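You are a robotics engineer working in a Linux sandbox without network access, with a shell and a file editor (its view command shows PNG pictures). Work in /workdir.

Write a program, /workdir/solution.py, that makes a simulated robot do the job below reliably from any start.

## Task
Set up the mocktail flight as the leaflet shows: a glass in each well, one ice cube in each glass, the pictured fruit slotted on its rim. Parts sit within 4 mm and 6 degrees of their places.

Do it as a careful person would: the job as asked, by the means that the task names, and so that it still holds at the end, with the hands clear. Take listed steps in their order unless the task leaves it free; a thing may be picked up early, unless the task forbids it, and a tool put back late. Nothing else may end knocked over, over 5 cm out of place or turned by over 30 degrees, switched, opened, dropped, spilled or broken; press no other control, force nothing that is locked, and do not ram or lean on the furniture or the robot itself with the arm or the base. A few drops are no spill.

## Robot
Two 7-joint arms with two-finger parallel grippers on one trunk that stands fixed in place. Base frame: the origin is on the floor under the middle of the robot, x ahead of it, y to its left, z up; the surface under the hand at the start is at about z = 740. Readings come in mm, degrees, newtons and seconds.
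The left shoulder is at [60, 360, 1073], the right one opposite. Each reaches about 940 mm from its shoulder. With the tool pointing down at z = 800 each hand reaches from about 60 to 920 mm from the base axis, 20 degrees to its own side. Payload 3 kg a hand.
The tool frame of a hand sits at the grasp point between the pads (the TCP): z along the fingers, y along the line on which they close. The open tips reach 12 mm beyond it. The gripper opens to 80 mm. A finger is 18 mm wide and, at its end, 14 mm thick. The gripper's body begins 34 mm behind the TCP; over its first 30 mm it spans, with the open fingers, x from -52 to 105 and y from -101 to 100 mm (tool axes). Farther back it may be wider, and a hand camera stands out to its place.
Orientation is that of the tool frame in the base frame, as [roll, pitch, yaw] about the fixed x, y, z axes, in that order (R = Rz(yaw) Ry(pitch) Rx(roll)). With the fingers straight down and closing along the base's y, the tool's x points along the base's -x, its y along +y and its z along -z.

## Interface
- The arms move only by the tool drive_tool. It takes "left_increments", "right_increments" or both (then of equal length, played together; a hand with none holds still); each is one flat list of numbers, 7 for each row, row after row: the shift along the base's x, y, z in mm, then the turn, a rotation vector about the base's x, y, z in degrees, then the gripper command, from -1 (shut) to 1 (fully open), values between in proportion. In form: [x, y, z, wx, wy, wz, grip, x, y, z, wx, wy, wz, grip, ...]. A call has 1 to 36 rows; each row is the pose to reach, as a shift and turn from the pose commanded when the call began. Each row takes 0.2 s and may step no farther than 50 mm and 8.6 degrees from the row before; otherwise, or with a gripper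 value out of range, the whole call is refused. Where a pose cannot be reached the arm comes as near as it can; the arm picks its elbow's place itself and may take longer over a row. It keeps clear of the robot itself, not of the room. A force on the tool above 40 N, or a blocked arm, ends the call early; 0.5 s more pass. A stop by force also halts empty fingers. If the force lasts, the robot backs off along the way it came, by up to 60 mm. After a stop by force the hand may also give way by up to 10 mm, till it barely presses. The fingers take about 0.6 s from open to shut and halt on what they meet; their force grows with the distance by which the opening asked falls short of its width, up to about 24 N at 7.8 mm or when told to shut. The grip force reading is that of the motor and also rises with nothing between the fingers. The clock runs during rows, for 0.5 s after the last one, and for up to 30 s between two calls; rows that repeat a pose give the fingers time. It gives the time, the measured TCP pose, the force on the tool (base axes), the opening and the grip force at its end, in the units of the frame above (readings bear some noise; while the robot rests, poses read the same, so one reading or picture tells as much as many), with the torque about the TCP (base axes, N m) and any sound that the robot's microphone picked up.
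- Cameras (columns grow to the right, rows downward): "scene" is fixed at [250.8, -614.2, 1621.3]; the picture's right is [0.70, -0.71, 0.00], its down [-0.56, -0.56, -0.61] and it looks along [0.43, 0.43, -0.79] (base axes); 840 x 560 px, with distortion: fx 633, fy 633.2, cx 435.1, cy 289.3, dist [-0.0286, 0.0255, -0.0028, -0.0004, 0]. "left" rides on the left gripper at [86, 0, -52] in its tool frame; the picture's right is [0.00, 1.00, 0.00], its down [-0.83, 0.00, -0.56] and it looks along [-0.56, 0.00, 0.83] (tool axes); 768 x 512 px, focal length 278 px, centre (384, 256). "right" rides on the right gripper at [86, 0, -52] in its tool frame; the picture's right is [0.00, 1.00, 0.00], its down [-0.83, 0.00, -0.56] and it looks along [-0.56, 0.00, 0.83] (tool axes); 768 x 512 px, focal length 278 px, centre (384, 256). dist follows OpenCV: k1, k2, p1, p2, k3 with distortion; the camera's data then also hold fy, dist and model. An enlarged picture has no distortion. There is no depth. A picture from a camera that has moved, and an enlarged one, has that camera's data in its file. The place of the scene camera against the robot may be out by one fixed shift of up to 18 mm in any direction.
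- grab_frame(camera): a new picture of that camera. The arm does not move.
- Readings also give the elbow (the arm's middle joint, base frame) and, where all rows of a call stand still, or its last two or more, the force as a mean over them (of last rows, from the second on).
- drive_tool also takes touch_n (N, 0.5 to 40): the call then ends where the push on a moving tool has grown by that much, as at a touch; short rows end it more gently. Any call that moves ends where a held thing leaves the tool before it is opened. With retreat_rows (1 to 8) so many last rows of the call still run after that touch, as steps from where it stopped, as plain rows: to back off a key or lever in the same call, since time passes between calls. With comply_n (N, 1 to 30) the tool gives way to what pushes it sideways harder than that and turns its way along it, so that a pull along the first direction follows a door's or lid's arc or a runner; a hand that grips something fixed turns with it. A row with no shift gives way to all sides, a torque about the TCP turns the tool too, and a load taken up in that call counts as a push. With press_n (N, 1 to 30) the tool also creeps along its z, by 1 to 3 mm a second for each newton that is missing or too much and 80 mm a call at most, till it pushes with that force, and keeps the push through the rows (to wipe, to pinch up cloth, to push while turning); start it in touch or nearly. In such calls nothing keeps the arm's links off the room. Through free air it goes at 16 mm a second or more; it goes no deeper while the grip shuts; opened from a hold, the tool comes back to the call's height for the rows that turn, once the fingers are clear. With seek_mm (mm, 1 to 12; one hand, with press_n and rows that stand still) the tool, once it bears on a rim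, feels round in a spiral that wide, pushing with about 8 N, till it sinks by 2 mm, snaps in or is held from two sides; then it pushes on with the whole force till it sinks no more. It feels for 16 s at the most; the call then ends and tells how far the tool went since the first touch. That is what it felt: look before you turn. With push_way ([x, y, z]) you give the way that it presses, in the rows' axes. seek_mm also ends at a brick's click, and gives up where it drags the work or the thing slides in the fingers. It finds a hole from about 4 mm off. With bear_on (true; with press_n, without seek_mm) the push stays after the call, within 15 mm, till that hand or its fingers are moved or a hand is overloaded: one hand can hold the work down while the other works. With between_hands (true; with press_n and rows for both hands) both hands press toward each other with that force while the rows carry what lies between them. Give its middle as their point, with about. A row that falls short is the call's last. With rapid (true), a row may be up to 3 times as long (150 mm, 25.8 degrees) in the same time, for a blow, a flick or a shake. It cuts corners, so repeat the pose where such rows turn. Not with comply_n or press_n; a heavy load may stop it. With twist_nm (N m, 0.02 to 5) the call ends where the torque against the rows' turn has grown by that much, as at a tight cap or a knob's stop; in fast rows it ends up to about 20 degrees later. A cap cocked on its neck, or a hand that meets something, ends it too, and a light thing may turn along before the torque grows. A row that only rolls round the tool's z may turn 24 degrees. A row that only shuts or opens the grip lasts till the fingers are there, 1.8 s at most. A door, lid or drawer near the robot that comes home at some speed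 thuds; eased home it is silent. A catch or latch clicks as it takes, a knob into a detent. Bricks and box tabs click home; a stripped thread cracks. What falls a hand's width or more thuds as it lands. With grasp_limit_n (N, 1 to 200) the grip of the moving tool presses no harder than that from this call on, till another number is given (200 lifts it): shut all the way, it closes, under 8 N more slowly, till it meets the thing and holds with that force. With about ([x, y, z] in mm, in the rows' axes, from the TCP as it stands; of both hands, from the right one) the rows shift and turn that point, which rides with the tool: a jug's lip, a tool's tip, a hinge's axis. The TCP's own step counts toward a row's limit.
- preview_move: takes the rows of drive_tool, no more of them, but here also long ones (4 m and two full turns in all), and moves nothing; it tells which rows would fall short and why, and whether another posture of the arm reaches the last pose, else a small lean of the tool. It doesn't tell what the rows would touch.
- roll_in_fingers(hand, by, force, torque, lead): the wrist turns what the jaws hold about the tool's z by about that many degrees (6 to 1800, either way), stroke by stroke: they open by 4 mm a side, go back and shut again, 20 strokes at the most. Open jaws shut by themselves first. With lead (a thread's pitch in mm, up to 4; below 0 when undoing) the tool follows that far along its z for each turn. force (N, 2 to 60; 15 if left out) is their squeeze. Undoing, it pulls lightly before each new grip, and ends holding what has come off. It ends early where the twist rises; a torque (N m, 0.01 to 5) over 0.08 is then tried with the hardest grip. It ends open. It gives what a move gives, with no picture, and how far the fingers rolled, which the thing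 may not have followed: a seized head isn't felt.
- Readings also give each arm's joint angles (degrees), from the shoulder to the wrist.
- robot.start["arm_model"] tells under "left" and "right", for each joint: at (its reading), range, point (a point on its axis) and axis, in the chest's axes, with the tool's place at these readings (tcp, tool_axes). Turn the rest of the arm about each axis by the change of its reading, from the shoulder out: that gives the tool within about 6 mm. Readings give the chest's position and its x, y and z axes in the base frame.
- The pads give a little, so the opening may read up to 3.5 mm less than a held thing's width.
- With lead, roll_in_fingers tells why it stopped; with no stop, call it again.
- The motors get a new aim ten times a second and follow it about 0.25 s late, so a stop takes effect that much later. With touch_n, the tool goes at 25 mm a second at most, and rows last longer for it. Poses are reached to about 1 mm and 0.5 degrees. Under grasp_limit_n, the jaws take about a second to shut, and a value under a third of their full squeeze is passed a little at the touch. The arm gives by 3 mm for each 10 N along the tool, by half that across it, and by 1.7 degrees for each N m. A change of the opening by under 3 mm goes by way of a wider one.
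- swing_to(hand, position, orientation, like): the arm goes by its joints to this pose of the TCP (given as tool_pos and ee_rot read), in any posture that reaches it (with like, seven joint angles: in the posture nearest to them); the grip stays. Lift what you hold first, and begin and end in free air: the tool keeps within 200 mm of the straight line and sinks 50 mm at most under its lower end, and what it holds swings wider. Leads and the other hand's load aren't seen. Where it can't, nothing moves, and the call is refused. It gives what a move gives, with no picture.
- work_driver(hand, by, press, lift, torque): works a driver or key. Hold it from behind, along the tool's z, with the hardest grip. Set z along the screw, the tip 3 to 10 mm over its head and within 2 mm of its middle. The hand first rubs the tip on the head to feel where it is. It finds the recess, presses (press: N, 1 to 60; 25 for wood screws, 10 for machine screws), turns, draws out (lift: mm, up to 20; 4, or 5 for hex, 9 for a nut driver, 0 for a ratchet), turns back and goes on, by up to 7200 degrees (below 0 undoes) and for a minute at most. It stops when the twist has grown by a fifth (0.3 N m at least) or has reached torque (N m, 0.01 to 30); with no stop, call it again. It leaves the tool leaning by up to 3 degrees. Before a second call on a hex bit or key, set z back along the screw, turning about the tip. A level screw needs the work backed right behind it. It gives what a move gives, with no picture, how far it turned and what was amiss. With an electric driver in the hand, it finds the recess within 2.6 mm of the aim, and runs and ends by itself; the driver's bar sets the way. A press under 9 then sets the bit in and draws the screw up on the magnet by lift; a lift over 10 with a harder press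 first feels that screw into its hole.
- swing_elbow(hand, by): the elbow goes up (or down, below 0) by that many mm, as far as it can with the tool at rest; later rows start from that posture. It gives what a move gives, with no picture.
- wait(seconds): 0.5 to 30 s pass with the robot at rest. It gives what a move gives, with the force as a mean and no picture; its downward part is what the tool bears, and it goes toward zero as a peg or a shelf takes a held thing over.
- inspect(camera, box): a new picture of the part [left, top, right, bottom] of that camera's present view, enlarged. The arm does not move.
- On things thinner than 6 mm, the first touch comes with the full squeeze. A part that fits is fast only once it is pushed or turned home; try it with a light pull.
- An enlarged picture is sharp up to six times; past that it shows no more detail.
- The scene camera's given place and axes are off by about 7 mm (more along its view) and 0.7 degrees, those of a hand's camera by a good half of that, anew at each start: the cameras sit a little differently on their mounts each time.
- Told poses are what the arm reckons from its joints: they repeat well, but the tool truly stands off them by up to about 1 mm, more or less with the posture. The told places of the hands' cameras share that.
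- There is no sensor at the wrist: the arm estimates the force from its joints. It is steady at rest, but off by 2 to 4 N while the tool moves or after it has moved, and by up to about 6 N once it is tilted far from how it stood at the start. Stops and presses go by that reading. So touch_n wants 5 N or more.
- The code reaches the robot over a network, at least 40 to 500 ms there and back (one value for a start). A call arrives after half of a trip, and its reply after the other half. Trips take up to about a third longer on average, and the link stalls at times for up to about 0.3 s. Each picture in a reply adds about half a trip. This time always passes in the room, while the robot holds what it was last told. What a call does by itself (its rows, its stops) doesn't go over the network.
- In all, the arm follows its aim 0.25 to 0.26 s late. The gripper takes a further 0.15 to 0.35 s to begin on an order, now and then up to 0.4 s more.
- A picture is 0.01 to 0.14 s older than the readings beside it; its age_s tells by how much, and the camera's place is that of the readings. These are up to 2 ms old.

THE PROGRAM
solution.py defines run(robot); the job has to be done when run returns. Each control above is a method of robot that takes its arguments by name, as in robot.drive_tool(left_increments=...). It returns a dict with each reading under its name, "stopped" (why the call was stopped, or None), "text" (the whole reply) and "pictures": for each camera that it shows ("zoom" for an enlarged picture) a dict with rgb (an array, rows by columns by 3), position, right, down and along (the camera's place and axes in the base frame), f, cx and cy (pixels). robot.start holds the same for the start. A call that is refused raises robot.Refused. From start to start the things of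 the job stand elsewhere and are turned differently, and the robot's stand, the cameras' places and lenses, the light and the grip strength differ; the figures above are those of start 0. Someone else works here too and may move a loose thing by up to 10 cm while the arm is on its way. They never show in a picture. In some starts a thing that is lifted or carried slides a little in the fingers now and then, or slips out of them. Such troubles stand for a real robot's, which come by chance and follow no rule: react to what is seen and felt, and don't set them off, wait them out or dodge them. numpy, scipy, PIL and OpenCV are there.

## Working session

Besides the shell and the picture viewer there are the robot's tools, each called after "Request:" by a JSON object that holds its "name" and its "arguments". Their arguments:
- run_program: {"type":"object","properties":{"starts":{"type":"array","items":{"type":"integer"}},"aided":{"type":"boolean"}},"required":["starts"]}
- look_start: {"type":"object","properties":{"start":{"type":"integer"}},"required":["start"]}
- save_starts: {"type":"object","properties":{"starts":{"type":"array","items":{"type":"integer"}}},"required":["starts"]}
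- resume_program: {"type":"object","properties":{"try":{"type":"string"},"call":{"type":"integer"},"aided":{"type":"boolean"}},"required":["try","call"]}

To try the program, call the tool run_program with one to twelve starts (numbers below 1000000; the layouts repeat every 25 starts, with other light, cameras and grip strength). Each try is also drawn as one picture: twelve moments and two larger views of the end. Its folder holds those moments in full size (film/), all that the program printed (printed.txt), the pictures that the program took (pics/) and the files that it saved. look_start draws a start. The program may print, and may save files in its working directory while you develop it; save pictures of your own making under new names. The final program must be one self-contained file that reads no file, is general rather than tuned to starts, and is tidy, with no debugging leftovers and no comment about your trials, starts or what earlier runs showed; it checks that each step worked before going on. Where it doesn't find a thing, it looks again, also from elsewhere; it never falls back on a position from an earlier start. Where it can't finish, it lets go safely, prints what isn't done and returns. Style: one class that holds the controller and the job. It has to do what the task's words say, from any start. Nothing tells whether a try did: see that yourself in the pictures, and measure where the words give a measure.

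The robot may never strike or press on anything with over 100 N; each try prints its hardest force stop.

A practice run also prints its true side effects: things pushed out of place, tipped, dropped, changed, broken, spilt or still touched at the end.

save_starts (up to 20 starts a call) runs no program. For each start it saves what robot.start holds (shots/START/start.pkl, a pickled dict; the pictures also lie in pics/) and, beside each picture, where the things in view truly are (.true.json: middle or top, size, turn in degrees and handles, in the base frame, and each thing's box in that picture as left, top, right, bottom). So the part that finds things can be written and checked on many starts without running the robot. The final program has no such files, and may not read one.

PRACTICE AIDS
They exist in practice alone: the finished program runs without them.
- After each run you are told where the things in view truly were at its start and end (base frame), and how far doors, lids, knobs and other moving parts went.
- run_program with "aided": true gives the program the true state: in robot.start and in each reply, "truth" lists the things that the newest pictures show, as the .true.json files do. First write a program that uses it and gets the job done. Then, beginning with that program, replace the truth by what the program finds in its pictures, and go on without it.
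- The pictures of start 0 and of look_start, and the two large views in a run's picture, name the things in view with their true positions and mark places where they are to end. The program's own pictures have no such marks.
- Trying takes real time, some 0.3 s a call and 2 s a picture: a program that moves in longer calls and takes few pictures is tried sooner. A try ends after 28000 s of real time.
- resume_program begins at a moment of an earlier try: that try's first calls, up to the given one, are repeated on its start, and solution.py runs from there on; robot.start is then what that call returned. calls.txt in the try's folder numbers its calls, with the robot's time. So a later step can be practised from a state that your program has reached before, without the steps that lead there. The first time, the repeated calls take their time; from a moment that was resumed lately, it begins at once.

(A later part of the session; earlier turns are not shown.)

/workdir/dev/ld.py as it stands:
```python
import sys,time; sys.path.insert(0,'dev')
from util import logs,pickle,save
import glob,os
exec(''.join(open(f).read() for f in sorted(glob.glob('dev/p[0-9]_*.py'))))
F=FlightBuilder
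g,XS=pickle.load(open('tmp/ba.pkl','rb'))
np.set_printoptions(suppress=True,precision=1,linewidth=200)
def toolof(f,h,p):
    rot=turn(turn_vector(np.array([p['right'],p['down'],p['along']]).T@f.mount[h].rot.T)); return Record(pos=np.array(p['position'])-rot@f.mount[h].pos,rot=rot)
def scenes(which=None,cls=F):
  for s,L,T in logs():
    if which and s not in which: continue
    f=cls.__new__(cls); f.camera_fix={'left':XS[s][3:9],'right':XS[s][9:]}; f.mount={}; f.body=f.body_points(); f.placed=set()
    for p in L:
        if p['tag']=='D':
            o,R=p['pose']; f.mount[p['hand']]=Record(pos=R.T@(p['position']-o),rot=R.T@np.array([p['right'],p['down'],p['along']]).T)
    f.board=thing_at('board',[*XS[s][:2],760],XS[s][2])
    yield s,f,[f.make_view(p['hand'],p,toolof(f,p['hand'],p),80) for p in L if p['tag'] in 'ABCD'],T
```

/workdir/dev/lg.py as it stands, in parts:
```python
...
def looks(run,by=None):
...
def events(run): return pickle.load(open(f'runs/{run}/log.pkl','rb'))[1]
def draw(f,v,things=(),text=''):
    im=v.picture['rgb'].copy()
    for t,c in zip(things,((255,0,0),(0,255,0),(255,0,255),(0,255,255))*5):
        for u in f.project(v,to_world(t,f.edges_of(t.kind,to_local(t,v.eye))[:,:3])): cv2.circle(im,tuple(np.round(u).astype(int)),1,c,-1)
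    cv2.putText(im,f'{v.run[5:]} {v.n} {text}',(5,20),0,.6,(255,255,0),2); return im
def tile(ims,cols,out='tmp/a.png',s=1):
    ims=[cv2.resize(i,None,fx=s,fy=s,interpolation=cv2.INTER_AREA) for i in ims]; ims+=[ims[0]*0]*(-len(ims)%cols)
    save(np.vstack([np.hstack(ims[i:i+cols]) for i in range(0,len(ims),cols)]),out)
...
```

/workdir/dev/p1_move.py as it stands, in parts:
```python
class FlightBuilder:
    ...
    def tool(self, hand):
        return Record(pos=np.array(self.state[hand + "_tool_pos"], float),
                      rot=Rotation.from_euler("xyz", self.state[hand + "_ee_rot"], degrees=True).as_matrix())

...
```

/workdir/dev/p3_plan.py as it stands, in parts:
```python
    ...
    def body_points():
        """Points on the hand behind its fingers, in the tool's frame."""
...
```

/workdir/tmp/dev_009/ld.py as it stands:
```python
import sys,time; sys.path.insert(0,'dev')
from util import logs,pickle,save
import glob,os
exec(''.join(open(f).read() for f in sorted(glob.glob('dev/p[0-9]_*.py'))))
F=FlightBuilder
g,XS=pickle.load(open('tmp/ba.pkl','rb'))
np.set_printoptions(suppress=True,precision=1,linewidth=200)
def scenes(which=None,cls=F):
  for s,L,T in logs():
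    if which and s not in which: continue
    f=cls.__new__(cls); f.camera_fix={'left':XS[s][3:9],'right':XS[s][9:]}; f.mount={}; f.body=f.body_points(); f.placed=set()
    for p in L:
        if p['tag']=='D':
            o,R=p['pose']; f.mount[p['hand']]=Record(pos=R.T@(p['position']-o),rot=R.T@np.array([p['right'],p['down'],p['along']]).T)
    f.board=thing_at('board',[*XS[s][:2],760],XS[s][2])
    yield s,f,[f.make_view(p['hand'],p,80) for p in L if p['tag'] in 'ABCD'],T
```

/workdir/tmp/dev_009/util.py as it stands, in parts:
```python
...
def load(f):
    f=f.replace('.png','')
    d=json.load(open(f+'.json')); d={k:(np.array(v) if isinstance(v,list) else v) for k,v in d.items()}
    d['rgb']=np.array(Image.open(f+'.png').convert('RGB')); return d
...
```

```bash
cd /workdir; cat dev/p4_job.py; cat dev/dbg.py
```

```text
    # ---------------------------------------------------------------- taking stock

    def look_round(self):
        """Views of the whole table from both hands, each time from somewhat other places."""
        aside = yawed(137 * self.rounds)[:, 0] * [18, 35, 0] * (self.rounds > 0)
        self.rounds += 1
        views = []
        for hand in SIDE:
            self.make_way_for(hand)
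            self.opening[hand] = 6.0
            for station in STATIONS:
                pos, rot = self.station(hand, *station)
                self.travel(hand, pos + aside, rot)
                views.append(self.look(hand))
        return views

    def get_ready(self):
        """Takes up the working posture, corrects the cameras and notes what is on the table."""
        pads = []
        for hand in SIDE:
            self.swing_home(hand)
        for hand in SIDE:
            self.opening[hand] = 80.0
            self.travel(hand, *self.station(hand, *STATIONS[0]))
            pads.append(self.look(hand, at=self.tool(hand).pos))
            self.calibrate_on_pads(pads[-1])
        views = self.look_for_board()
        self.calibrate_on_board(views, self.remade(pads))
        self.survey(self.remade(views))

    def look_for_board(self):
        for _ in range(3):
            views = self.look_round()
            board = self.find_board(views)
            if board:
                self.board = board
                return views
        raise RuntimeError("the board is not to be seen")

    def survey(self, views):
        self.find_furnishings(views)
        glasses = [self.well(index) for kind, index in self.placed if kind == "glass"]
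        cubes = [cube for cube in self.find_cubes(views) if all(apart(cube.pos, glass) > 30 for glass in glasses)]
        wanted = 6 - sum(kind == "cube" for kind, _ in self.placed)
        self.loose = self.find_glasses(views) + self.find_fruits(views) + cubes[:wanted]

    def check_board(self, view):
        board = self.fit(view, self.board, within=7, spread=(9, 9, 3, 0.01, 0.01, 2))
        if board.quality < 0.45:
            raise RuntimeError("the board is not where it was")
        self.board = board

    def locate(self, view, part):
        """The part as a close view shows it, or None if it isn't there."""
        yaws = {"glass": (0,), "cube": range(-40, 41, 10)}.get(part.kind, range(-16, 17, 4))
        found = self.fit(view, part, within=7, yaws=yaws, spread=(20, 20, 3, 0.01, 0.01, 20))
        found.well = part.well
        return found if found.quality > 0.72 else None

    def spot(self, hand, part):
        found = self.locate(self.look(hand, at=part.pos), part)
        if not found:
            raise RuntimeError(f"the {part.kind} is not where it was")
        return found

    # ---------------------------------------------------------------- handling parts

    def grasp(self, part, grip):
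        """Goes over the part, looks at it once more and shuts the fingers on it."""
        hand = grip.hand
        self.make_way_for(hand)
        self.opening[hand] = min(grip.opening + 14, 80.0)
        self.travel(hand, at_height(part.pos, self.cruise(hand)), tool_rot(grip.heading, grip.tilt))
        found = self.spot(hand, part)
        if part.kind == "cube":
            self.move(hand, found.pos + (grip.rise + 38) * UP, step=15)
            found = self.spot(hand, found)
        heading = grip.heading + (part.kind != "glass") * wrap(yaw_of(found.rot) - yaw_of(part.rot), 90)
        rot = tool_rot(heading, grip.tilt)
        self.opening[hand] = grip.opening
        self.move(hand, at_height(found.pos, self.block_of(found)[6] + 20), rot, step=8)
        self.move(hand, found.pos + grip.rise * UP, rot, step=5, touch_n=9)
        width = self.set_opening(hand, 0.0, rows=6, grasp_limit_n=GRIP_FORCE.get(part.kind, FRUIT_GRIP_FORCE))
        if not 0.78 * self.width_of(part.kind) < width < self.width_of(part.kind) + 3:
            raise RuntimeError(f"the fingers missed the {part.kind}")
        gripped = thing_at(part.kind, found.pos - (found.pos - self.tool(hand).pos) @ rot[:, 1] * rot[:, 1], heading)
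        gripped.well = part.well
        self.held[hand], self.way_back[hand] = seen_from(self.tool(hand), gripped), (gripped, grip)

    def pick_up(self, part, grip):
        self.grasp(part, grip)
        self.loose = [other for other in self.loose if other is not part]
        self.move(grip.hand, self.aim[grip.hand].pos + 36 * UP, step=8)

    def look_at_load(self, hand):
        """Notes how the part lies in the fingers now; returns the view without it."""
        view = self.look(hand, at=self.tool(hand).pos - 25 * UP, zoom=1.7)
        part = placed_in(view.tool, self.held[hand])
        if view.width < 0.7 * self.width_of(part.kind):
            self.held[hand] = None
            raise RuntimeError("it is no longer in the fingers")
        squash, twist = min(1.0, (view.width + 0.3) / self.width_of(part.kind)), 0.01 if part.kind == "glass" else 3
        for within, sunk in ((2, 0), (8, 0), (8, 6), (8, 12)):
            guess = Record(kind=part.kind, pos=part.pos - sunk * UP, rot=part.rot)
            found = self.fit(view, guess, within, spread=(3, 3, 3, 3, 3, twist), squash=squash)
            if lean_of(part.rot.T @ found.rot) < 2.5:
                found = self.fit(view, guess, within, spread=(3, 3, 3, 0.01, 0.01, twist), squash=squash)
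            if found.quality > 0.75:
                self.held[hand] = seen_from(view.tool, found)
                return self.without(view, to_world(found, self.corners(part.kind)))
        raise RuntimeError("it lies badly in the fingers")

    def tool_for(self, hand, place, grip, above=0.0):
        """The tool's position and orientation that bring the held part so far above a place."""
        held = self.held[hand]
        heading = grip.heading + (place.kind != "glass") * wrap(yaw_of(place.rot) - grip.heading, 90)
        rot = yawed(heading) @ held.rot.T
        return place.pos + above * UP - rot @ held.pos, rot

    def place_shown(self, view, kind, index):
        """The place of a part at a well, going by the board and the glass as the view shows them."""
        self.check_board(view)
        place, glass = self.place_for(kind, index), self.place_for("glass", index)
        if kind != "glass":
            found = self.locate(view, glass)
            if not found:
                raise RuntimeError("the glass is not to be seen in its well")
            place.pos += found.pos - glass.pos
        return place

    def lower(self, place, grip):
        """Lowers the held part till it is seated or the fingers are just over the rim; tells whether it got there."""
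        hand, kind = grip.hand, place.kind
        pos, rot = self.tool_for(hand, place, grip, -2 if kind == "glass" else 0.5)
        if place.well is not None and kind != "glass":
            rim = place.pos[2] + (GLASS_DEPTH - CUBE_HALF[2]) * (kind == "cube")
            pos[2] = max(pos[2], rim + self.fingertip_drop(rot, grip.opening) + 1)
        foot = to_world(self.held[hand], -GLASS_HEIGHT * (kind == "glass") * UP)
        self.home_in(hand, pos, rot, foot, (18, 16, 14.5, 13) if kind == "glass" else (11, 8, 5.5, 4))
        self.try_move(hand, at_height(self.aim[hand].pos, pos[2]), step=3, touch_n=6)
        return self.tool(hand).pos[2] < pos[2] + 6

    def let_go(self, hand):
        kind = self.held[hand].kind
        self.held[hand] = None
        self.set_opening(hand, self.width_of(kind) + 9, rows=4)
        self.move(hand, at_height(self.aim[hand].pos, max(self.cruise(hand), self.aim[hand].pos[2] + 30)), step=10)

    def put_down(self, place, grip):
        hand, kind = grip.hand, place.kind
        hover = 22 if kind == "glass" else 40 if kind in FRUITS else 20 if place.well is None else 76
        self.travel(hand, *self.tool_for(hand, place, grip, hover))
        for _ in range(3):
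            view = self.look_at_load(hand)
            if place.well is not None:
                place = self.place_shown(view, kind, place.well)
            if self.lower(place, grip):
                if place.well is not None:
                    self.placed.add((kind, place.well))
                self.let_go(hand)
                return
            self.move(hand, *self.tool_for(hand, place, grip, hover), step=8)
        raise RuntimeError("it does not go down into its place")

    def inspect_place(self, kind, index):
        """Looks straight down at a well; gives the part seen there, or None, and its place."""
        place = self.place_for(kind, index)
        poses = [(hand, at_height(place.pos - rot @ self.mount[hand].pos, self.cruise(hand) + 6), rot)
                 for hand in SIDE for rot in (tool_rot(yaw_of(place.rot), 34),)]
        hand, pos, rot = min(poses, key=lambda pose: self.strain(*pose) + apart(self.aim[pose[0]].pos, pose[1]) / 100)
        self.make_way_for(hand)
        self.opening[hand] = 80.0
        self.travel(hand, pos, rot)
        view = self.look(hand, at=place.pos)
        self.check_board(view)
        found = self.locate(view, self.place_for(kind, index))
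        if found and kind in FRUITS:
            view = self.without(view, to_world(found, self.corners(kind)))
        (self.placed.add if found else self.placed.discard)((kind, index))
        return found, self.place_shown(view, kind, index)

    @staticmethod
    def misfit(part, place):
        """How far a part sits from its place, and by how much it has to be turned."""
        return np.array([apart(part.pos, place.pos), (part.kind != "glass") * wrap(yaw_of(place.rot) - yaw_of(part.rot), 90)])

    def turn_glass(self, index, angle):
        glass = self.place_for("glass", index)
        grip, angle = self.grip_to_turn(glass, angle)
        self.grasp(glass, grip)
        glass, turned = self.way_back[grip.hand][0], Record(**{**vars(grip), "heading": grip.heading + angle})
        for hold in (grip, turned):
            self.move(grip.hand, *self.tool_for(grip.hand, glass, hold, 5), step=2)
        self.lower(glass, turned)
        self.let_go(grip.hand)

    def straighten_fruit(self, fruit, place):
        """Takes a fruit that sits askew on its rim by its shoulders and sets it right."""
        grips = self.all_grips(fruit, self.obstacles(but=fruit), picking=True)
        if not grips:
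            raise RuntimeError("no hand has room to set it straight")
        grip = min(grips, key=lambda grip: grip.cost + apart(self.aim[grip.hand].pos, fruit.pos) / 100)
        grip.rise = max(grip.rise, self.fingertip_drop(tool_rot(0, grip.tilt)) + 1.5)
        self.grasp(fruit, grip)
        aim = self.aim[grip.hand]
        self.move(grip.hand, aim.pos + at_height(place.pos - fruit.pos, 0.5), yawed(self.misfit(fruit, place)[1]) @ aim.rot, step=1)
        self.let_go(grip.hand)

    # ---------------------------------------------------------------- the job

    def recover(self):
        """After a mishap: puts back what is held, lifts the hands clear and takes stock anew."""
        for hand in SIDE:
            if self.held[hand]:
                self.put_back(hand)
            elif self.aim[hand].pos[2] < TABLE + 140:
                self.set_opening(hand, max(self.opening[hand], self.state[hand + "_grip_width"] + 8), rows=4)
            self.try_move(hand, at_height(self.aim[hand].pos, max(self.aim[hand].pos[2], TABLE + 200)), step=12)
        for hand in SIDE:
            if self.state[hand + "_joint angles"][1] < 0:
                self.swing_home(hand)

    def put_back(self, hand):
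        place, grip = self.way_back[hand]
        pos, rot = self.tool_for(hand, place, grip, 40)
        if apart(pos, self.aim[hand].pos) > 8:
            self.travel(hand, pos, rot)
        self.lower(place, grip)
        self.let_go(hand)

    def attempt(self, name, step, *arguments):
        """Carries out a step of the job, and after a mishap tries it again from a new look at the table."""
        for _ in range(4):
            try:
                if self.troubled:
                    self.recover()
                    if self.table is not None:
                        self.survey(self.look_for_board())
                    self.troubled = False
                step(*arguments)
                return True
            except (RuntimeError, self.robot.Refused) as trouble:
                print(f"{name}: {trouble}")
                self.troubled = True
        return False

    def carry(self, plan):
        part = plan.part
        for leg, place in plan.way:
            self.pick_up(part, leg.pick)
            self.put_down(place, leg.put)
            if place.well is None:
                part = self.spot(leg.put.hand, place)
                self.loose.append(part)

    def serve(self, kind, index):
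        """Brings a part to its well, looks how it sits there and sets it right."""
        if (kind, index) not in self.placed:
            parts = [part for part in self.loose if part.kind == kind]
            if not parts:
                raise RuntimeError("none is to be seen")
            self.carry(self.plan(parts, self.place_for(kind, index)))
        for tried in range(5):
            part, place = self.inspect_place(kind, index)
            if not part:
                raise RuntimeError("it did not stay in its place")
            shift, angle = misfit = self.misfit(part, place)
            off_place, askew = abs(misfit) > (AIMED_FIT if tried < 3 else ASKED_FIT)
            if kind == "cube" and askew:
                self.turn_glass(index, angle)
            elif kind in FRUITS and (off_place or askew):
                self.straighten_fruit(part, place)
            else:
                return
        raise RuntimeError("it will not sit straight")

    def pull_board(self, web, grip, pull):
        """Draws the board toward the robot, pinching the web between two wells."""
        hand, rot = grip.hand, tool_rot(grip.heading, grip.tilt)
        self.make_way_for(hand)
        self.opening[hand] = grip.opening
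        self.travel(hand, web.pos + 45 * UP, rot)
        web = seen_from(self.board, web)
        self.check_board(self.look(hand))
        self.move(hand, to_world(self.board, web.pos) + grip.rise * UP, step=5, touch_n=7)
        if abs(self.set_opening(hand, 0.0, rows=6, grasp_limit_n=200) - self.width_of("web")) > 6:
            raise RuntimeError("the fingers missed the board")
        self.move(hand, self.aim[hand].pos - [pull + 3, 0, 0], step=3)
        self.set_opening(hand, grip.opening, rows=4)
        self.move(hand, at_height(self.aim[hand].pos, self.cruise(hand)), step=12)

    def bring_board_in_reach(self):
        for _ in range(3):
            pull = self.pull_needed()
            if not pull:
                return
            plan = self.plan_pull(pull)
            while in_the_way := [part for part in self.loose if self.is_near(part, plan.swept, 5)]:
                self.carry(self.plan_aside(in_the_way, plan.swept))
            self.pull_board(plan.web, plan.grip, pull)
            self.survey(self.look_for_board())

    def wells_for(self, kind):
        """The wells, the farthest from these parts first, so that nothing is carried over finished work."""
        source = np.mean([part.pos for part in self.loose if part.kind == kind] or [self.board.pos], axis=0)
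        return sorted(range(6), key=lambda index: -apart(self.well(index), source))

    def build(self):
        if self.attempt("looking round", self.get_ready):
            self.attempt("board", self.bring_board_in_reach)
            for kind in ("glass", "cube"):
                for index in self.wells_for(kind):
                    if kind == "glass" or ("glass", index) in self.placed:
                        self.attempt(f"{kind} for well {index + 1}", self.serve, kind, index)
            for step in FRUIT_STEPS:
                nearness = {part.kind: part.pos[0] for part in self.loose}
                for kind in sorted(step, key=lambda kind: nearness.get(kind, 0)):
                    index = list(FRUITS).index(kind)
                    if ("glass", index) in self.placed:
                        self.attempt(f"{kind} for well {index + 1}", self.serve, kind, index)
        self.recover()
        for hand in SIDE:
            self.park(hand)


def run(robot):
    FlightBuilder(robot).build()


import pickle, traceback, sys


class Spy:
    def __init__(s, robot):
        s.r, s.start, s.Refused, s.truth, s.n, s.events = robot, robot.start, robot.Refused, None, 0, []

    def __getattr__(s, name):
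        def call(**kw):
            out = getattr(s.r, name)(**kw); s.n += 1
            if out.get("pictures"): s.truth = out.get("truth")
            if "time_s" in out and name in ("drive_tool", "swing_to"):
                extra = [l for l in out["text"].split("\n") if l and not l.startswith(("left", "right", "chest", "time", "stopped"))]
                h = "left" if "left_increments" in kw or kw.get("hand") == "left" else "right"
                s.events.append((s.n, h, {k: v for k, v in kw.items() if "incre" not in k}, {k: v for k, v in out.items() if k not in ("truth", "pictures")}))
                if extra or (out["stopped"] and "as much as was asked" not in out["stopped"]):
                    s.say(f"  !{s.n} {h} {out[h + '_tool_pos']} w{out[h + '_grip_width']} {out['stopped']} {extra}")
            return out
        return call

    def say(s, text):
        open("dbg.txt", "a").write(text + "\n")


class Debug(FlightBuilder):
    CAP = 5

    def __init__(s, robot):
        s.log, s.troubles = [], 0
        super().__init__(robot)

    def look(s, hand, at=None, zoom=2.0):
        v = super().look(hand, at, zoom); v.truth = s.robot.truth; v.n = s.robot.n
        p = dict(v.picture); p["rgb"] = cv2.imencode(".jpg", p["rgb"][..., ::-1], [cv2.IMWRITE_JPEG_QUALITY, 98, cv2.IMWRITE_JPEG_SAMPLING_FACTOR, cv2.IMWRITE_JPEG_SAMPLING_FACTOR_444])[1]
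        state = pickle.dumps({k: x for k, x in vars(s).items() if k not in ("robot", "log", "body", "state")})
        s.log.append(dict(n=v.n, by=sys._getframe(1).f_code.co_name, hand=hand, tool=v.tool, width=v.width, picture=p, truth=v.truth, at=at, state=state))
        return v

    def fit(s, view, thing, *a, **k):
        r = super().fit(view, thing, *a, **k); fr = sys._getframe(1); by = fr.f_code.co_name
        if by == "locate": by = fr.f_back.f_code.co_name
        if by in ("spot", "look_at_load", "check_board", "place_shown", "inspect_place"):
            text = f"  {getattr(view, 'n', 0)} {by} {r.kind} q{r.quality:.2f} s{r.seen:.2f} {r.pos.round(1)} y{yaw_of(r.rot):.1f} l{lean_of(r.rot):.1f} moved{(r.pos - thing.pos).round(1)}"
            T = [t for t in getattr(view, "truth", None) or [] if r.kind in t["name"]]
            if T:
                c = to_world(r, {"glass": [0, 0, -37.5], "cube": [0, 0, 0], "board": [-37.5, 0, -10], "watermelon": [0, 0, -6], "pineapple": [0, 0, -6]}.get(r.kind, [0, 0, -3]))
                t = min(T, key=lambda t: apart(t["centre"], c))
                if apart(t["centre"], c) < 40 or r.kind not in ("glass", "cube"):
                    text += f" ERR{(c - t['centre']).round(1)} y{wrap(yaw_of(r.rot) - t['yaw'], 90) * (r.kind != 'glass'):.0f} tilt{t['tilt']}"
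            s.robot.say(text)
        return r

    def grasp(s, part, grip, *a, **k):
        s.robot.say(f"{s.robot.n} t{s.state['time_s']:.0f} {sys._getframe(1).f_code.co_name.upper()} {part.kind} {part.pos.round()} {grip.hand} h{wrap(grip.heading,360):.0f} t{grip.tilt} rise{grip.rise:.0f} c{grip.cost:.1f}")
        try:
            return super().grasp(part, grip, *a, **k)
        finally:
            s.robot.say(f"  w{s.state[grip.hand + '_grip_width']} q{np.round(s.state[grip.hand + '_joint angles'])}")

    def let_go(s, hand, *a, **k):
        s.robot.say(f"  {s.robot.n} let go at {s.tool(hand).pos} F{s.state[hand + '_contact_force']} stop {bool(s.state['stopped'])} w{s.state[hand + '_grip_width']} q{np.round(s.state[hand + '_joint angles'])}")
        return super().let_go(hand, *a, **k)

    def inspect_place(s, kind, index, *a, **k):
        part, place = super().inspect_place(kind, index, *a, **k)
        if part: s.robot.say(f"  {s.robot.n} SITS {kind} {index} d{(part.pos - place.pos).round(1)} a{s.misfit(part, place)[1]:.1f} q{part.quality:.2f}")
        return part, place

    def survey(s, *a, **k):
        super().survey(*a, **k)
        kinds = [p.kind for p in s.loose]
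        s.robot.say(f"{s.robot.n} SURVEY board{s.board.pos[:2].round()} y{yaw_of(s.board.rot):.0f} q{s.board.quality:.2f} glass{kinds.count('glass')} cube{kinds.count('cube')} fruit{sum(k in FRUITS for k in kinds)} placed{len(s.placed)} rack{bool(s.rack):d} tray{bool(s.tray):d} leaf{bool(s.leaflet):d}")

    def recover(s):
        s.troubles += 1
        if s.troubled:
            for hand in SIDE:
                if s.aim[hand].pos[2] < TABLE + 225: s.look(hand)
        if s.troubles > s.CAP: raise KeyError("too many troubles")
        return super().recover()


def run(robot):
    np.set_printoptions(suppress=True, linewidth=200)
    spy = Spy(robot); f = Debug(spy)
    import builtins
    globals()["print"] = lambda *a: (builtins.print(*a), spy.say("** " + " ".join(map(str, a))))
    try:
        f.build()
    except Exception:
        print(traceback.format_exc()[-600:])
    pickle.dump((f.log, spy.events), open("log.pkl", "wb"))
```

```bash
cd /workdir; cat dev/lg.py; cat dev/sm.py; grep -n -B22 -A12 "watermelon for well 2: it slipped" runs/012_start26/dbg.txt | cut -c1-330
```

```text
exec(open('dev/ld.py').read())
def looks(run,by=None):
    for d in sorted(glob.glob(f'runs/{run}')):
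        if not os.path.exists(d+'/log.pkl'): continue
        L,E=pickle.load(open(d+'/log.pkl','rb'))
        for l in L:
            if by and l['by'] not in by and l['n'] not in by: continue
            f=F.__new__(F); vars(f).update(pickle.loads(l['state'])); p=dict(l['picture']); p['rgb']=cv2.imdecode(p['rgb'],1)[...,::-1].copy()
            v=f.make_view(l['hand'],p,l.get('tool') or toolof(f,l['hand'],p),l['width']); v.truth=l['truth']; v.n=l['n']; v.at=l['at']; v.by=l['by']; v.run=d
            yield f,v
def events(run): return pickle.load(open(f'runs/{run}/log.pkl','rb'))[1]
def draw(f,v,things=(),text=''):
    im=v.picture['rgb'].copy()
    for t,c in zip(things,((255,0,0),(0,255,0),(255,0,255),(0,255,255))*5):
        for u in f.project(v,to_world(t,f.edges_of(t.kind,to_local(t,v.eye))[:,:3])): cv2.circle(im,tuple(np.round(u).astype(int)),1,c,-1)
    cv2.putText(im,f'{v.run[5:]} {v.n} {text}',(5,20),0,.6,(255,255,0),2); return im
def tile(ims,cols,out='tmp/a.png',s=1):
    ims=[cv2.resize(i,None,fx=s,fy=s,interpolation=cv2.INTER_AREA) for i in ims]; ims+=[ims[0]*0]*(-len(ims)%cols)
    save(np.vstack([np.hstack(ims[i:i+cols]) for i in range(0,len(ims),cols)]),out)
def err(v,r):
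    T=[t for t in v.truth or [] if r.kind in t['name']]
    if not T: return np.full(4,np.nan)
    c=to_world(r,{"glass":[0,0,-38],"cube":[0,0,0],"board":[-37.5,0,-10],"watermelon":[0,0,-6],"pineapple":[0,0,-6]}.get(r.kind,[0,0,-3]))
    t=min(T,key=lambda t:apart(t['centre'],c))
    return np.r_[c-t['centre'],t['tilt']] if apart(t['centre'],c)<30 else np.full(4,np.nan)
import sys,re,glob,numpy as np
for d in sorted(glob.glob(f'runs/{sys.argv[1]}_*')):
    try: L=open(d+'/dbg.txt').read().split('\n')
    except OSError: continue
    S={}
    for l in L:
        m=re.match(r'\s+(\d+) SITS (\w+) (\d) d\[(.*)\] a(\S+) q(\S+)',l)
        if m: v=np.array(m[4].split(),float); S.setdefault((m[2],m[3]),[]).append((np.hypot(*v[:2]),float(m[5]),float(m[6]),v[2]))
    G=[v[-1][0] for k,v in S.items() if k[0]=='glass']
    print(d[5:],'glass',len(G),'max%.1f'%max(G,default=0),'|',' '.join(k[0][:2]*(k[0]!='cube')+'>'.join('%.1f/%.0f'%x[:2]+'T'*(x[2]<.9) for x in v) for k,v in S.items() if k[0]!='glass'))
    for l in L:
        if l.startswith('  !') or (l.startswith('**') and 'Traceback' not in l): print('     ',l[:130])
176-  325 place_shown glass q0.85 s1.00 [838.8 -82.2 828. ] y-9.3 l0.0 moved[-1.   0.6  0.3] ERR[-0.2 -0.2  1.5] y-0 tilt0
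177-  325 SITS cube 4 d[0.3 0.3 0.2] a-0.1 q1.00
178-** cube for well 6: no hand has room and reach for it
179-346 SURVEY board[841.  50.] y-99 q0.82 glass0 cube1 fruit6 placed11 rack1 tray1 leaf1
180-346 t726 PICK_UP cube [ 543. -261.  750.] right h-26 t34 rise10 c1.1
181-  349 spot cube q1.00 s1.00 [ 544.5 -261.   751.7] y-24.7 l0.0 moved[1.2 0.  1.7] ERR[0.5 0.  1.7] y0 tilt0
182-  351 spot cube q1.00 s1.00 [ 544.7 -261.   751.3] y-25.0 l0.0 moved[ 0.2 -0.1 -0.3] ERR[ 0.7 -0.   1.3] y-0 tilt0
183-  w21.8 q[  67.   48.  -47.  146.   -9.  -21. -109.]
184-  357 look_at_load cube q1.00 s0.41 [ 825.8 -169.6  849.1] y-9.1 l0.2 moved[ 0.2  0.1 -0.3] ERR[0.8 0.4 1.1] y-0 tilt0
185-  357 look_at_load cube q1.00 s0.41 [ 825.7 -169.6  849. ] y-9.1 l0.2 moved[ 0.2  0.1 -0.3] ERR[0.7 0.4 1. ] y-0 tilt0
186-  357 check_board board q0.71 s0.28 [842.5  50.7 761.3] y-99.3 l0.0 moved[1.  0.4 1.3] ERR[ 0.5 -0.3  1.3] y-0 tilt0
187-  357 place_shown glass q1.00 s0.40 [ 825.1 -169.9  829.7] y-9.3 l0.0 moved[-0.7 -0.4  1.5] ERR[1.1 0.1 3.2] y0 tilt0
188-  362 let go at [ 824.8 -169.9  845.9] F[1.0, 1.3, 0.4] stop False w21.8 q[  29.   51.  -18.   89.  -13.   12. -138.]
189-  366 check_board board q0.91 s0.25 [842.1  50.5 760.8] y-99.3 l0.0 moved[-0.4 -0.2 -0.5] ERR[ 0.1 -0.5  0.8] y-0 tilt0
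190-  366 inspect_place cube q1.00 s1.00 [ 824.2 -170.   774.1] y-9.4 l0.0 moved[-1.2 -0.3  0.4] ERR[0.2 0.  1.1] y-0 tilt0
191-  366 check_board board q0.91 s0.25 [842.1  50.5 760.7] y-99.3 l0.0 moved[-0. -0. -0.] ERR[ 0.1 -0.5  0.7] y-0 tilt0
192-  366 place_shown glass q0.96 s1.00 [ 824.  -169.8  827.5] y-9.3 l0.0 moved[-1.4 -0.2 -0.3] ERR[-0.   0.2  1. ] y0 tilt0
193-  366 SITS cube 5 d[ 0.2 -0.2  0.7] a0.1 q1.00
194-366 t784 PICK_UP watermelon [ 600. -158.  788.] left h3 t29 rise18 c0.1
195-  369 spot watermelon q0.99 s1.00 [ 600.  -158.2  788.2] y2.4 l0.0 moved[-0.  -0.4  0.2] ERR[-0.  -0.2  0.2] y0 tilt0
196-  w48.6 q[ 22.  56.  32.  86. -75.  45. -84.]
197-  !374 left [876.2, 153.8, 888.9] w46.4 stopped in row 20 (left hand): the held thing left the tool; the commanded pose is now the measured one []
198:** watermelon for well 2: it slipped out of the fingers
199-395 SURVEY board[842.  51.] y-99 q0.83 glass0 cube0 fruit5 placed12 rack1 tray1 leaf1
200-** watermelon for well 2: none is to be seen
201-415 SURVEY board[842.  50.] y-99 q0.82 glass0 cube0 fruit5 placed12 rack1 tray1 leaf1
202-** watermelon for well 2: none is to be seen
203-435 SURVEY board[842.  51.] y-99 q0.87 glass0 cube0 fruit5 placed12 rack1 tray1 leaf1
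204-** watermelon for well 2: none is to be seen
205-** Traceback (most recent call last):
206-  File "solution.py", line 1404, in run
207-    f.build()
208-    ~~~~~~~^^
209-  File "solution.py", line 1306, in build
210-    self.attempt(f"{kind} for well {index + 1}", self.serve, kind, index)
```

```bash
cd /workdir; cat > tmp/q.py <<'E'
exec(open('dev/lg.py').read())
ims=[]
for f,v in looks('012_start26'):
    if 366<=v.n<=395:
        print(v.n,v.by,v.hand,v.tool.pos.round(),[ (t['centre'],t['yaw'],t['tilt']) for t in v.truth or [] if 'water' in t['name']])
        ims.append(draw(f,v))
tile(ims[:9],3,s=.62)
for e in events('012_start26'):
    if 369<=e[0]<=376: print(e[0],e[1],e[2],{k:v for k,v in e[3].items() if k in('time_s','stopped','left_tool_pos','left_grip_width','left_grip_force','left_contact_force')})
E
python3 tmp/q.py; ls runs/012_start26 runs/012_start26/film; sed -n 370,378p runs/012_start26/calls.txt | cut -c1-200
```

```text
366 inspect_place right [ 784. -163.  862.] [([600.0, -158.0, 782.0], -88.0, 0)]
369 spot left [ 600. -157.  856.] [([600.0, -158.0, 782.0], -88.0, 0)]
375 recover left [876. 154. 889.] [([874.0, 149.0, 839.0], -123.0, 43)]
380 look_round right [ 781. -392.  970.] [([874.0, 149.0, 839.0], -123.0, 44)]
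382 look_round right [771. -93. 970.] [([874.0, 149.0, 839.0], -123.0, 44)]
384 look_round right [ 661. -113.  970.] [([874.0, 149.0, 839.0], -123.0, 44)]
386 look_round right [ 691. -433.  970.] [([874.0, 149.0, 839.0], -123.0, 44)]
389 look_round left [781. 447. 970.] [([874.0, 149.0, 839.0], -123.0, 44)]
391 look_round left [771. 146. 970.] [([874.0, 149.0, 839.0], -123.0, 44)]
393 look_round left [662. 168. 970.] [([874.0, 149.0, 839.0], -123.0, 44)]
395 look_round left [691. 488. 970.] [([874.0, 149.0, 839.0], -123.0, 44)]
370 left {} {'stopped': None, 'time_s': 795.1, 'left_tool_pos': [599.9, -158.8, 825.5], 'left_contact_force': [-1.9, -0.6, 0.4], 'left_grip_width': 65.1, 'left_grip_force': 0.1}
371 left {'touch_n': 9} {'stopped': None, 'time_s': 796.7, 'left_tool_pos': [599.6, -158.8, 806.3], 'left_contact_force': [-0.4, -0.5, -1.2], 'left_grip_width': 62.7, 'left_grip_force': 0.1}
372 left {'grasp_limit_n': 5} {'stopped': None, 'time_s': 800.8, 'left_tool_pos': [599.6, -158.9, 806.5], 'left_contact_force': [-0.2, -0.5, -1.1], 'left_grip_width': 48.6, 'left_grip_force': 5.0}
373 left {} {'stopped': None, 'time_s': 802.5, 'left_tool_pos': [599.9, -158.0, 842.3], 'left_contact_force': [-0.8, -2.1, -2.6], 'left_grip_width': 48.6, 'left_grip_force': 5.3}
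374 left {} {'stopped': 'stopped in row 20 (left hand): the held thing left the tool; the commanded pose is now the measured one', 'time_s': 807.2, 'left_tool_pos': [876.2, 153.8, 888.9], 'left_contact_force': [-2.3, -0.9, -1.8], 'left_grip_width': 46.4, 'left_grip_force': 0.1}
376 right {} {'stopped': None, 'time_s': 808.5, 'left_tool_pos': [876.1, 154.2, 889.1], 'left_contact_force': [-2.2, -0.8, -0.4], 'left_grip_width': 26.2, 'left_grip_force': 0.0}
runs/012_start26:
calls.txt
dbg.txt
film
film.png
log.pkl
pics
printed.txt
solution.py

runs/012_start26/film:
00_0s.png
01_28s.png
02_92s.png
03_126s.png
04_179s.png
05_227s.png
06_315s.png
07_399s.png
08_494s.png
09_610s.png
10_846s.png
11_953s.png
370 795.1 s drive_tool
371 796.7 s drive_tool
372 800.8 s drive_tool
373 802.5 s drive_tool
374 807.2 s drive_tool
375 807.4 s grab_frame
376 808.5 s drive_tool
377 810.2 s drive_tool
378 813.7 s drive_tool
```

View /workdir/tmp/a.png

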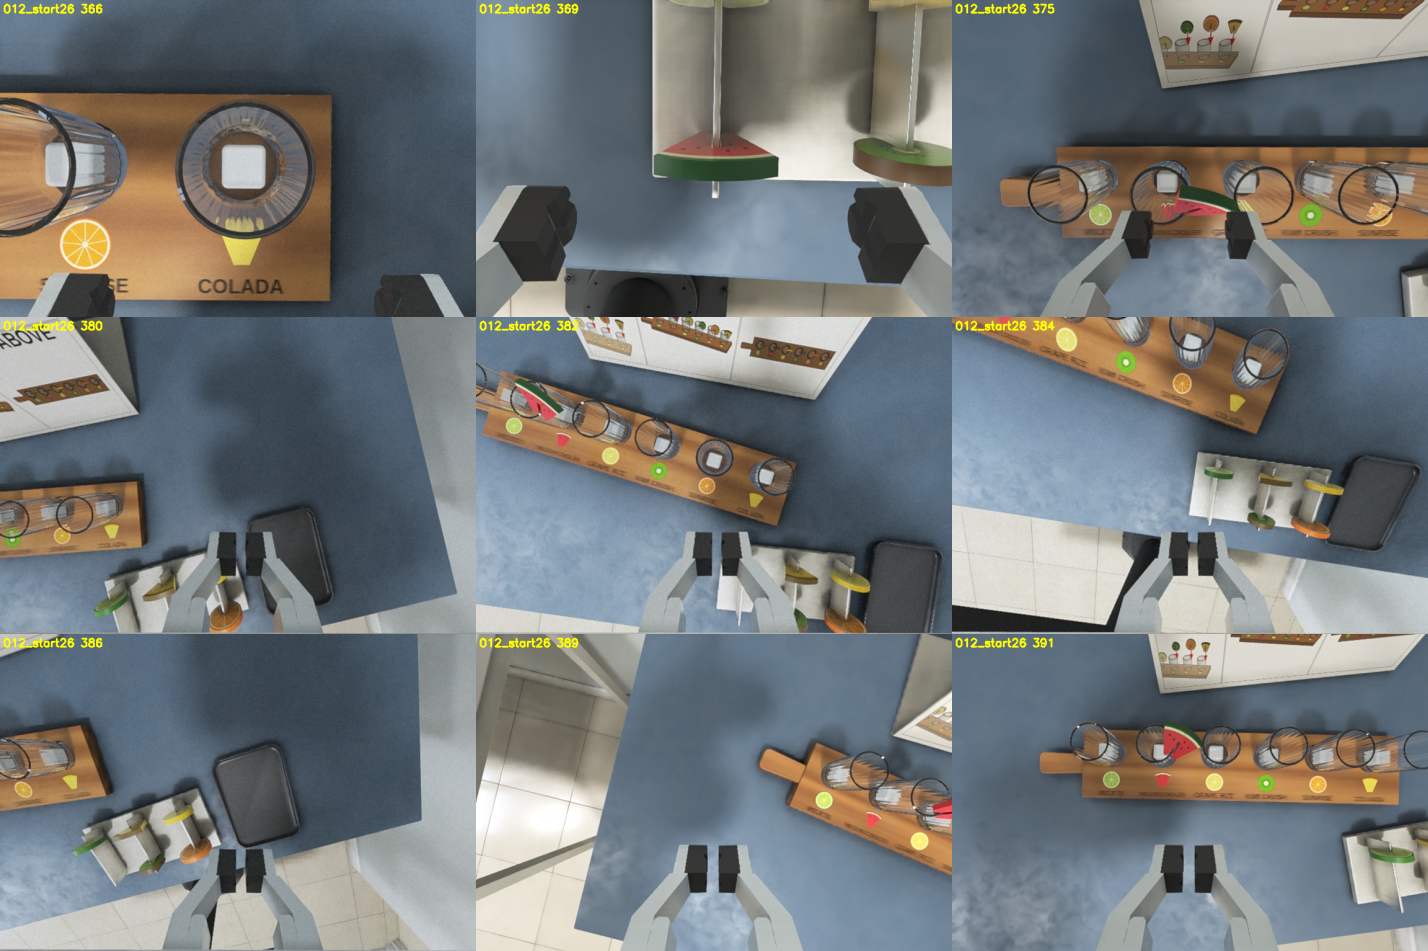

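```bash
cd /workdir; cat > tmp/q.py <<'E'
import re,glob,numpy as np
R=[]
for d in sorted(glob.glob('runs/0[01]*')):
    try: L=open(d+'/dbg.txt').read().split('\n')
    except OSError: continue
    cur=None
    for l in L:
        m=re.match(r'\d+ t\d+ PICK\w* cube \[.*\] (\w+) h(\S+) t(\d+) rise(\S+)',l)
        if m: cur=dict(run=d[5:],hand=m[1],tilt=int(m[3]),rise=float(m[4]))
        if cur is None: continue
        m=re.match(r'\s+\d+ look_at_load cube q(\S+) .* l(\S+) moved\[(.*)\] ERR.* tilt(\d+)',l)
        if m: cur['lean']=float(m[2]); cur['tt']=int(m[4])
        m=re.match(r'\s+\d+ let go at \[(.*?)\]',l)
        if m: cur['z']=float(m[1].split()[2])
        m=re.match(r'\s+(\d+) SITS cube (\d) d\[(.*)\] a(\S+) q(\S+)',l)
        if m:
            v=np.array(m[3].split(),float); cur.update(off=np.hypot(*v[:2]),a=float(m[4]),q=float(m[5]),d=v[:2]); R.append(cur); cur=None
print(len(R))
import collections
G=collections.defaultdict(list)
for r in R: G[r['tilt'],r['rise']].append(r)
for k in sorted(G): print(k,len(G[k]),' '.join('%.1f'%r['off']+'T'*(r['q']<.9)+'r'*(abs(r['a'])>6) for r in sorted(G[k],key=lambda r:r['off'])))
for r in R:
    if r['off']>2.4: print(r['run'],r['hand'],r['tilt'],r.get('tt'),r.get('lean'),round(r['z']-r['rise'],1),r['d'],r['a'],r['q'])
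E
python3 tmp/q.py; cat dev/x1.py | head -50; cat dev/mk.sh; cat dev/ed.py
```

```text
90
(0, 15.0) 4 0.5 1.8 3.1 3.4
(6, 8.0) 2 1.4 1.6Tr
(6, 16.0) 2 3.4 3.6
(12, 9.0) 1 3.3Tr
(12, 17.0) 3 0.3 0.4 0.4
(18, 9.0) 1 0.2
(18, 17.0) 2 1.3 3.1
(24, 10.0) 6 0.4 0.8 1.3 1.4 3.0 3.1T
(29, 10.0) 48 0.1 0.1 0.1 0.2 0.3 0.3 0.3 0.4 0.4 0.4 0.4 0.4 0.4 0.4 0.4 0.5 0.5 0.5 0.5 0.5 0.5 0.5 0.6 0.6 0.6 0.6 0.7 0.8 0.8 0.8 0.8 0.9 1.1 1.5 1.6 1.6 1.8 1.9 1.9 2.0r 2.0 2.0 2.0 2.6 2.7r 3.6 4.3 4.7Tr
(34, 10.0) 11 0.1 0.3 0.5 0.5 0.5 0.7 0.8 0.9 1.2 2.1 3.1r
(38, 10.0) 6 0.4 1.0 1.7r 1.8 3.6 4.4
(42, 10.0) 4 1.4 1.5 2.3Tr 3.5r
010_start29 left 29 0 0.1 834.7 [-0.3 -4.3] 2.6 1.0
010_start29 right 29 0 0.2 835.6 [-2.6 -0.8] 9.6 1.0
010_start29 right 18 0 0.4 825.7 [0.  3.1] -0.3 1.0
010_start29 right 6 None None 825.9 [1.5 3.3] 0.3 1.0
010_start29 right 0 0 0.3 826.6 [1.  2.9] 0.5 1.0
010_start32 left 29 0 0.1 833.6 [ 2.6 -0.3] -2.6 1.0
010_start32 left 29 0 0.5 834.2 [-3.6 -0.4] 1.5 1.0
010_start32 right 24 0 0.4 834.0 [ 0.4 -3.1] 1.8 0.8
010_start32 right 24 None None 832.1 [3.  0.1] -0.5 1.0
012_start26 right 34 3 0.4 834.9 [-1.6  2.6] 23.1 1.0
012_start29 right 6 None None 826.4 [-3.4 -0.2] 0.0 1.0
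012_start29 right 0 0 0.2 826.7 [ 3.4 -0.4] 1.4 1.0
012_start30 left 42 0 3.4 836.1 [-3.4 -0.8] -32.3 1.0
012_start30 right 12 None None 834.7 [ 1.3 -3. ] 28.5 0.77
012_start34 right 38 0 0.1 835.5 [ 3.6 -0.3] 0.2 1.0
012_start35 right 29 None None 834.9 [-0.6  4.7] 9.5 0.8
012_start37 right 38 0 0.1 835.1 [-0.4  4.4] -4.5 1.0


class Debug(Debug):
    def build(s):
        s.get_ready()
        s.attempt("board", s.bring_board_in_reach)
        cubes = [p for p in s.loose if p.kind == "cube"]
        plans = []
        for part in cubes:
            blocks = s.obstacles(but=part); picks = s.grips(part, blocks, True)
            for rest in s.resting_places(part, blocks)[:3]:
                leg = s.link(picks, s.grips(rest, blocks, False)); plans.append(Record(part=part, way=[(leg, rest)], cost=leg.cost - 0.1 * min(50, s.room_beside(rest.pos[None], blocks).min())))
        plan = s.cheapest(plans); s.carry(plan.part, plan.way); rest = plan.way[0][1]; part = s.loose[-1]
        V = ((7, 9), (1, 9), (7, 3.3), (1, 3.3), (7, 30), (2.5, 30))
        for k in range(24):
            force, slack = V[k % 6]
            grip = s.all_grips(part, s.obstacles(but=part), True)[0]; hand = grip.hand
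            s.pick_up(part, grip)
            put = s.grips(rest, s.obstacles(), False)[hand, grip.tilt]
            s.move(hand, *s.tool_for(hand, rest, put, 66))
            s.look_at_load(hand)
            s.move(hand, *s.tool_for(hand, rest, put, 59))
            if force != 7: s.set_opening(hand, 0, rows=4, grasp_limit_n=force)
            w = s.state[hand + "_grip_width"]
            held = s.held[hand]; at = placed_in(s.tool(hand), held); off = to_local(at, s.tool(hand).pos); s.held[hand] = None
            s.set_opening(hand, w + slack, rows=4)
            s.set_opening(hand, 60, rows=2)
            v = s.look(hand, at=rest.pos)
            part = s.fit(v, rest, within=25, yaws=range(-40, 41, 10), spread=(20, 20, 1, .01, .01, 20)); s.loose.append(part)
            T = [t["tilt"] for t in v.truth or [] if "cube" in t["name"] and apart(t["centre"], part.pos) < 10]
            s.robot.say(f"DROP f{force} s{slack} {hand} t{grip.tilt} w{w} tcp{off.round(1)} lean{lean_of(at.rot):.1f} d{to_local(at, part.pos)[:2].round(1)} a{wrap(yaw_of(part.rot) - yaw_of(at.rot), 90):.1f} q{part.quality:.2f} {T}")
#!/bin/sh
cd /workdir; cat dev/p[0-9]_*.py > solution.py
for f in "$@"; do cat dev/$f.py >> solution.py; done
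python3 -m py_compile solution.py && wc -l solution.py
H,M,S,P,J='dev/p0_head.py','dev/p1_move.py','dev/p2_see.py','dev/p3_plan.py','dev/p4_job.py'
def sub(path, a, b):
    s=open(path).read(); assert s.count(a)==1,(path,a,s.count(a)); open(path,'w').write(s.replace(a,b))
def method(path, name, text):
    import re
    s=open(path).read()
    m=re.search(r'(    @staticmethod\n)?    def %s\(.*?\n\n(?=    def |    @|    # ---|\n|\Z)'%name, s, re.S); assert m,name
    open(path,'w').write(s[:m.start()]+(text.strip('\n')+'\n\n' if text.strip() else '')+s[m.end():])
```

```bash
cd /workdir; grep -n "SITS cube\|TURN_GLASS" runs/012_start37/dbg.txt runs/012_start35/dbg.txt | cut -c1-150; cat dev/ld.py; cat > dev/rs.py <<'E'
# rs.py RUN N : state at look N -> dev/xs.py ; resume at the drive call printed
import sys,pickle,base64
L,E=pickle.load(open(f'runs/{sys.argv[1]}/log.pkl','rb'))
l=[l for l in L if l['n']==int(sys.argv[2])][0]
open('dev/xs.py','w').write(f'''

class Debug(Debug):
    def __init__(s, robot):
        import base64
        s.log, s.troubles, s.robot, s.state = [], 0, robot, robot.start
        s.fallen, s.doubts = [], {{}}
        vars(s).update(pickle.loads(base64.b64decode({base64.b64encode(l["state"])!r})))
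        s.body = s.body_points(); robot.n = {l["n"]-1}
''')
print('resume at',max(e[0] for e in E if e[0]<l['n']))
E
```

```text
runs/012_start37/dbg.txt:81:  145 SITS cube 0 d[-0.1  0.3 -1. ] a0.9 q1.00
runs/012_start37/dbg.txt:103:  184 SITS cube 1 d[0.1 0.6 0. ] a-0.5 q1.00
runs/012_start37/dbg.txt:124:  234 SITS cube 2 d[-0.4  4.4  0.6] a-4.5 q1.00
runs/012_start37/dbg.txt:125:234 t474 TURN_GLASS glass [865.  25. 828.] left h-30 t38 rise-4 c0.3
runs/012_start37/dbg.txt:133:  251 SITS cube 2 d[-0.2  4.6 -0. ] a0.2 q1.00
runs/012_start37/dbg.txt:147:  271 SITS cube 3 d[0.3 0.4 0.3] a0.2 q1.00
runs/012_start37/dbg.txt:161:  290 SITS cube 4 d[-0.1  0.1  0.2] a-0.2 q1.00
runs/012_start37/dbg.txt:175:  309 SITS cube 5 d[0.3 0.4 1.2] a-0.4 q1.00
runs/012_start35/dbg.txt:90:  187 SITS cube 0 d[ 0.3 -0.1 -0.3] a0.4 q1.00
runs/012_start35/dbg.txt:104:  206 SITS cube 1 d[ 2.2  0.8 -4. ] a-18.4 q0.85
runs/012_start35/dbg.txt:105:206 t427 TURN_GLASS glass [870. 245. 828.] left h30 t29 rise-4 c0.0
runs/012_start35/dbg.txt:113:  222 SITS cube 1 d[ 2.4  0.5 -3.5] a0.1 q0.83
runs/012_start35/dbg.txt:141:  287 SITS cube 2 d[0.4 0.4 0. ] a0.0 q1.00
runs/012_start35/dbg.txt:155:  306 SITS cube 3 d[ 1.2 -0.3  0. ] a-0.2 q1.00
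runs/012_start35/dbg.txt:169:  326 SITS cube 4 d[1.7 0.3 0.1] a-18.3 q1.00
runs/012_start35/dbg.txt:170:326 t667 TURN_GLASS glass [882. -18. 828.] right h30 t42 rise-4 c2.2
runs/012_start35/dbg.txt:178:  342 SITS cube 4 d[ 1.7 -0.1  0.3] a0.1 q1.00
runs/012_start35/dbg.txt:202:  379 SITS cube 5 d[-0.6  4.7 -3.2] a9.5 q0.80
runs/012_start35/dbg.txt:203:379 t758 TURN_GLASS glass [ 886. -106.  828.] right h12 t34 rise-4 c0.1
runs/012_start35/dbg.txt:211:  395 SITS cube 5 d[-1.5  4.5 -3.9] a0.3 q0.88
import sys,time; sys.path.insert(0,'dev')
from util import logs,pickle,save
import glob,os
exec(''.join(open(f).read() for f in sorted(glob.glob('dev/p[0-9]_*.py'))))
F=FlightBuilder
g,XS=pickle.load(open('tmp/ba.pkl','rb'))
np.set_printoptions(suppress=True,precision=1,linewidth=200)
def toolof(f,h,p):
    rot=turn(turn_vector(np.array([p['right'],p['down'],p['along']]).T@f.mount[h].rot.T)); return Record(pos=np.array(p['position'])-rot@f.mount[h].pos,rot=rot)
def scenes(which=None,cls=F):
  for s,L,T in logs():
    if which and s not in which: continue
    f=cls.__new__(cls); f.camera_fix={'left':XS[s][3:9],'right':XS[s][9:]}; f.mount={}; f.body=f.body_points(); f.placed=set()
    for p in L:
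        if p['tag']=='D':
            o,R=p['pose']; f.mount[p['hand']]=Record(pos=R.T@(p['position']-o),rot=R.T@np.array([p['right'],p['down'],p['along']]).T)
    f.board=thing_at('board',[*XS[s][:2],760],XS[s][2])
    yield s,f,[f.make_view(p['hand'],p,toolof(f,p['hand'],p),80) for p in L if p['tag'] in 'ABCD'],T
```

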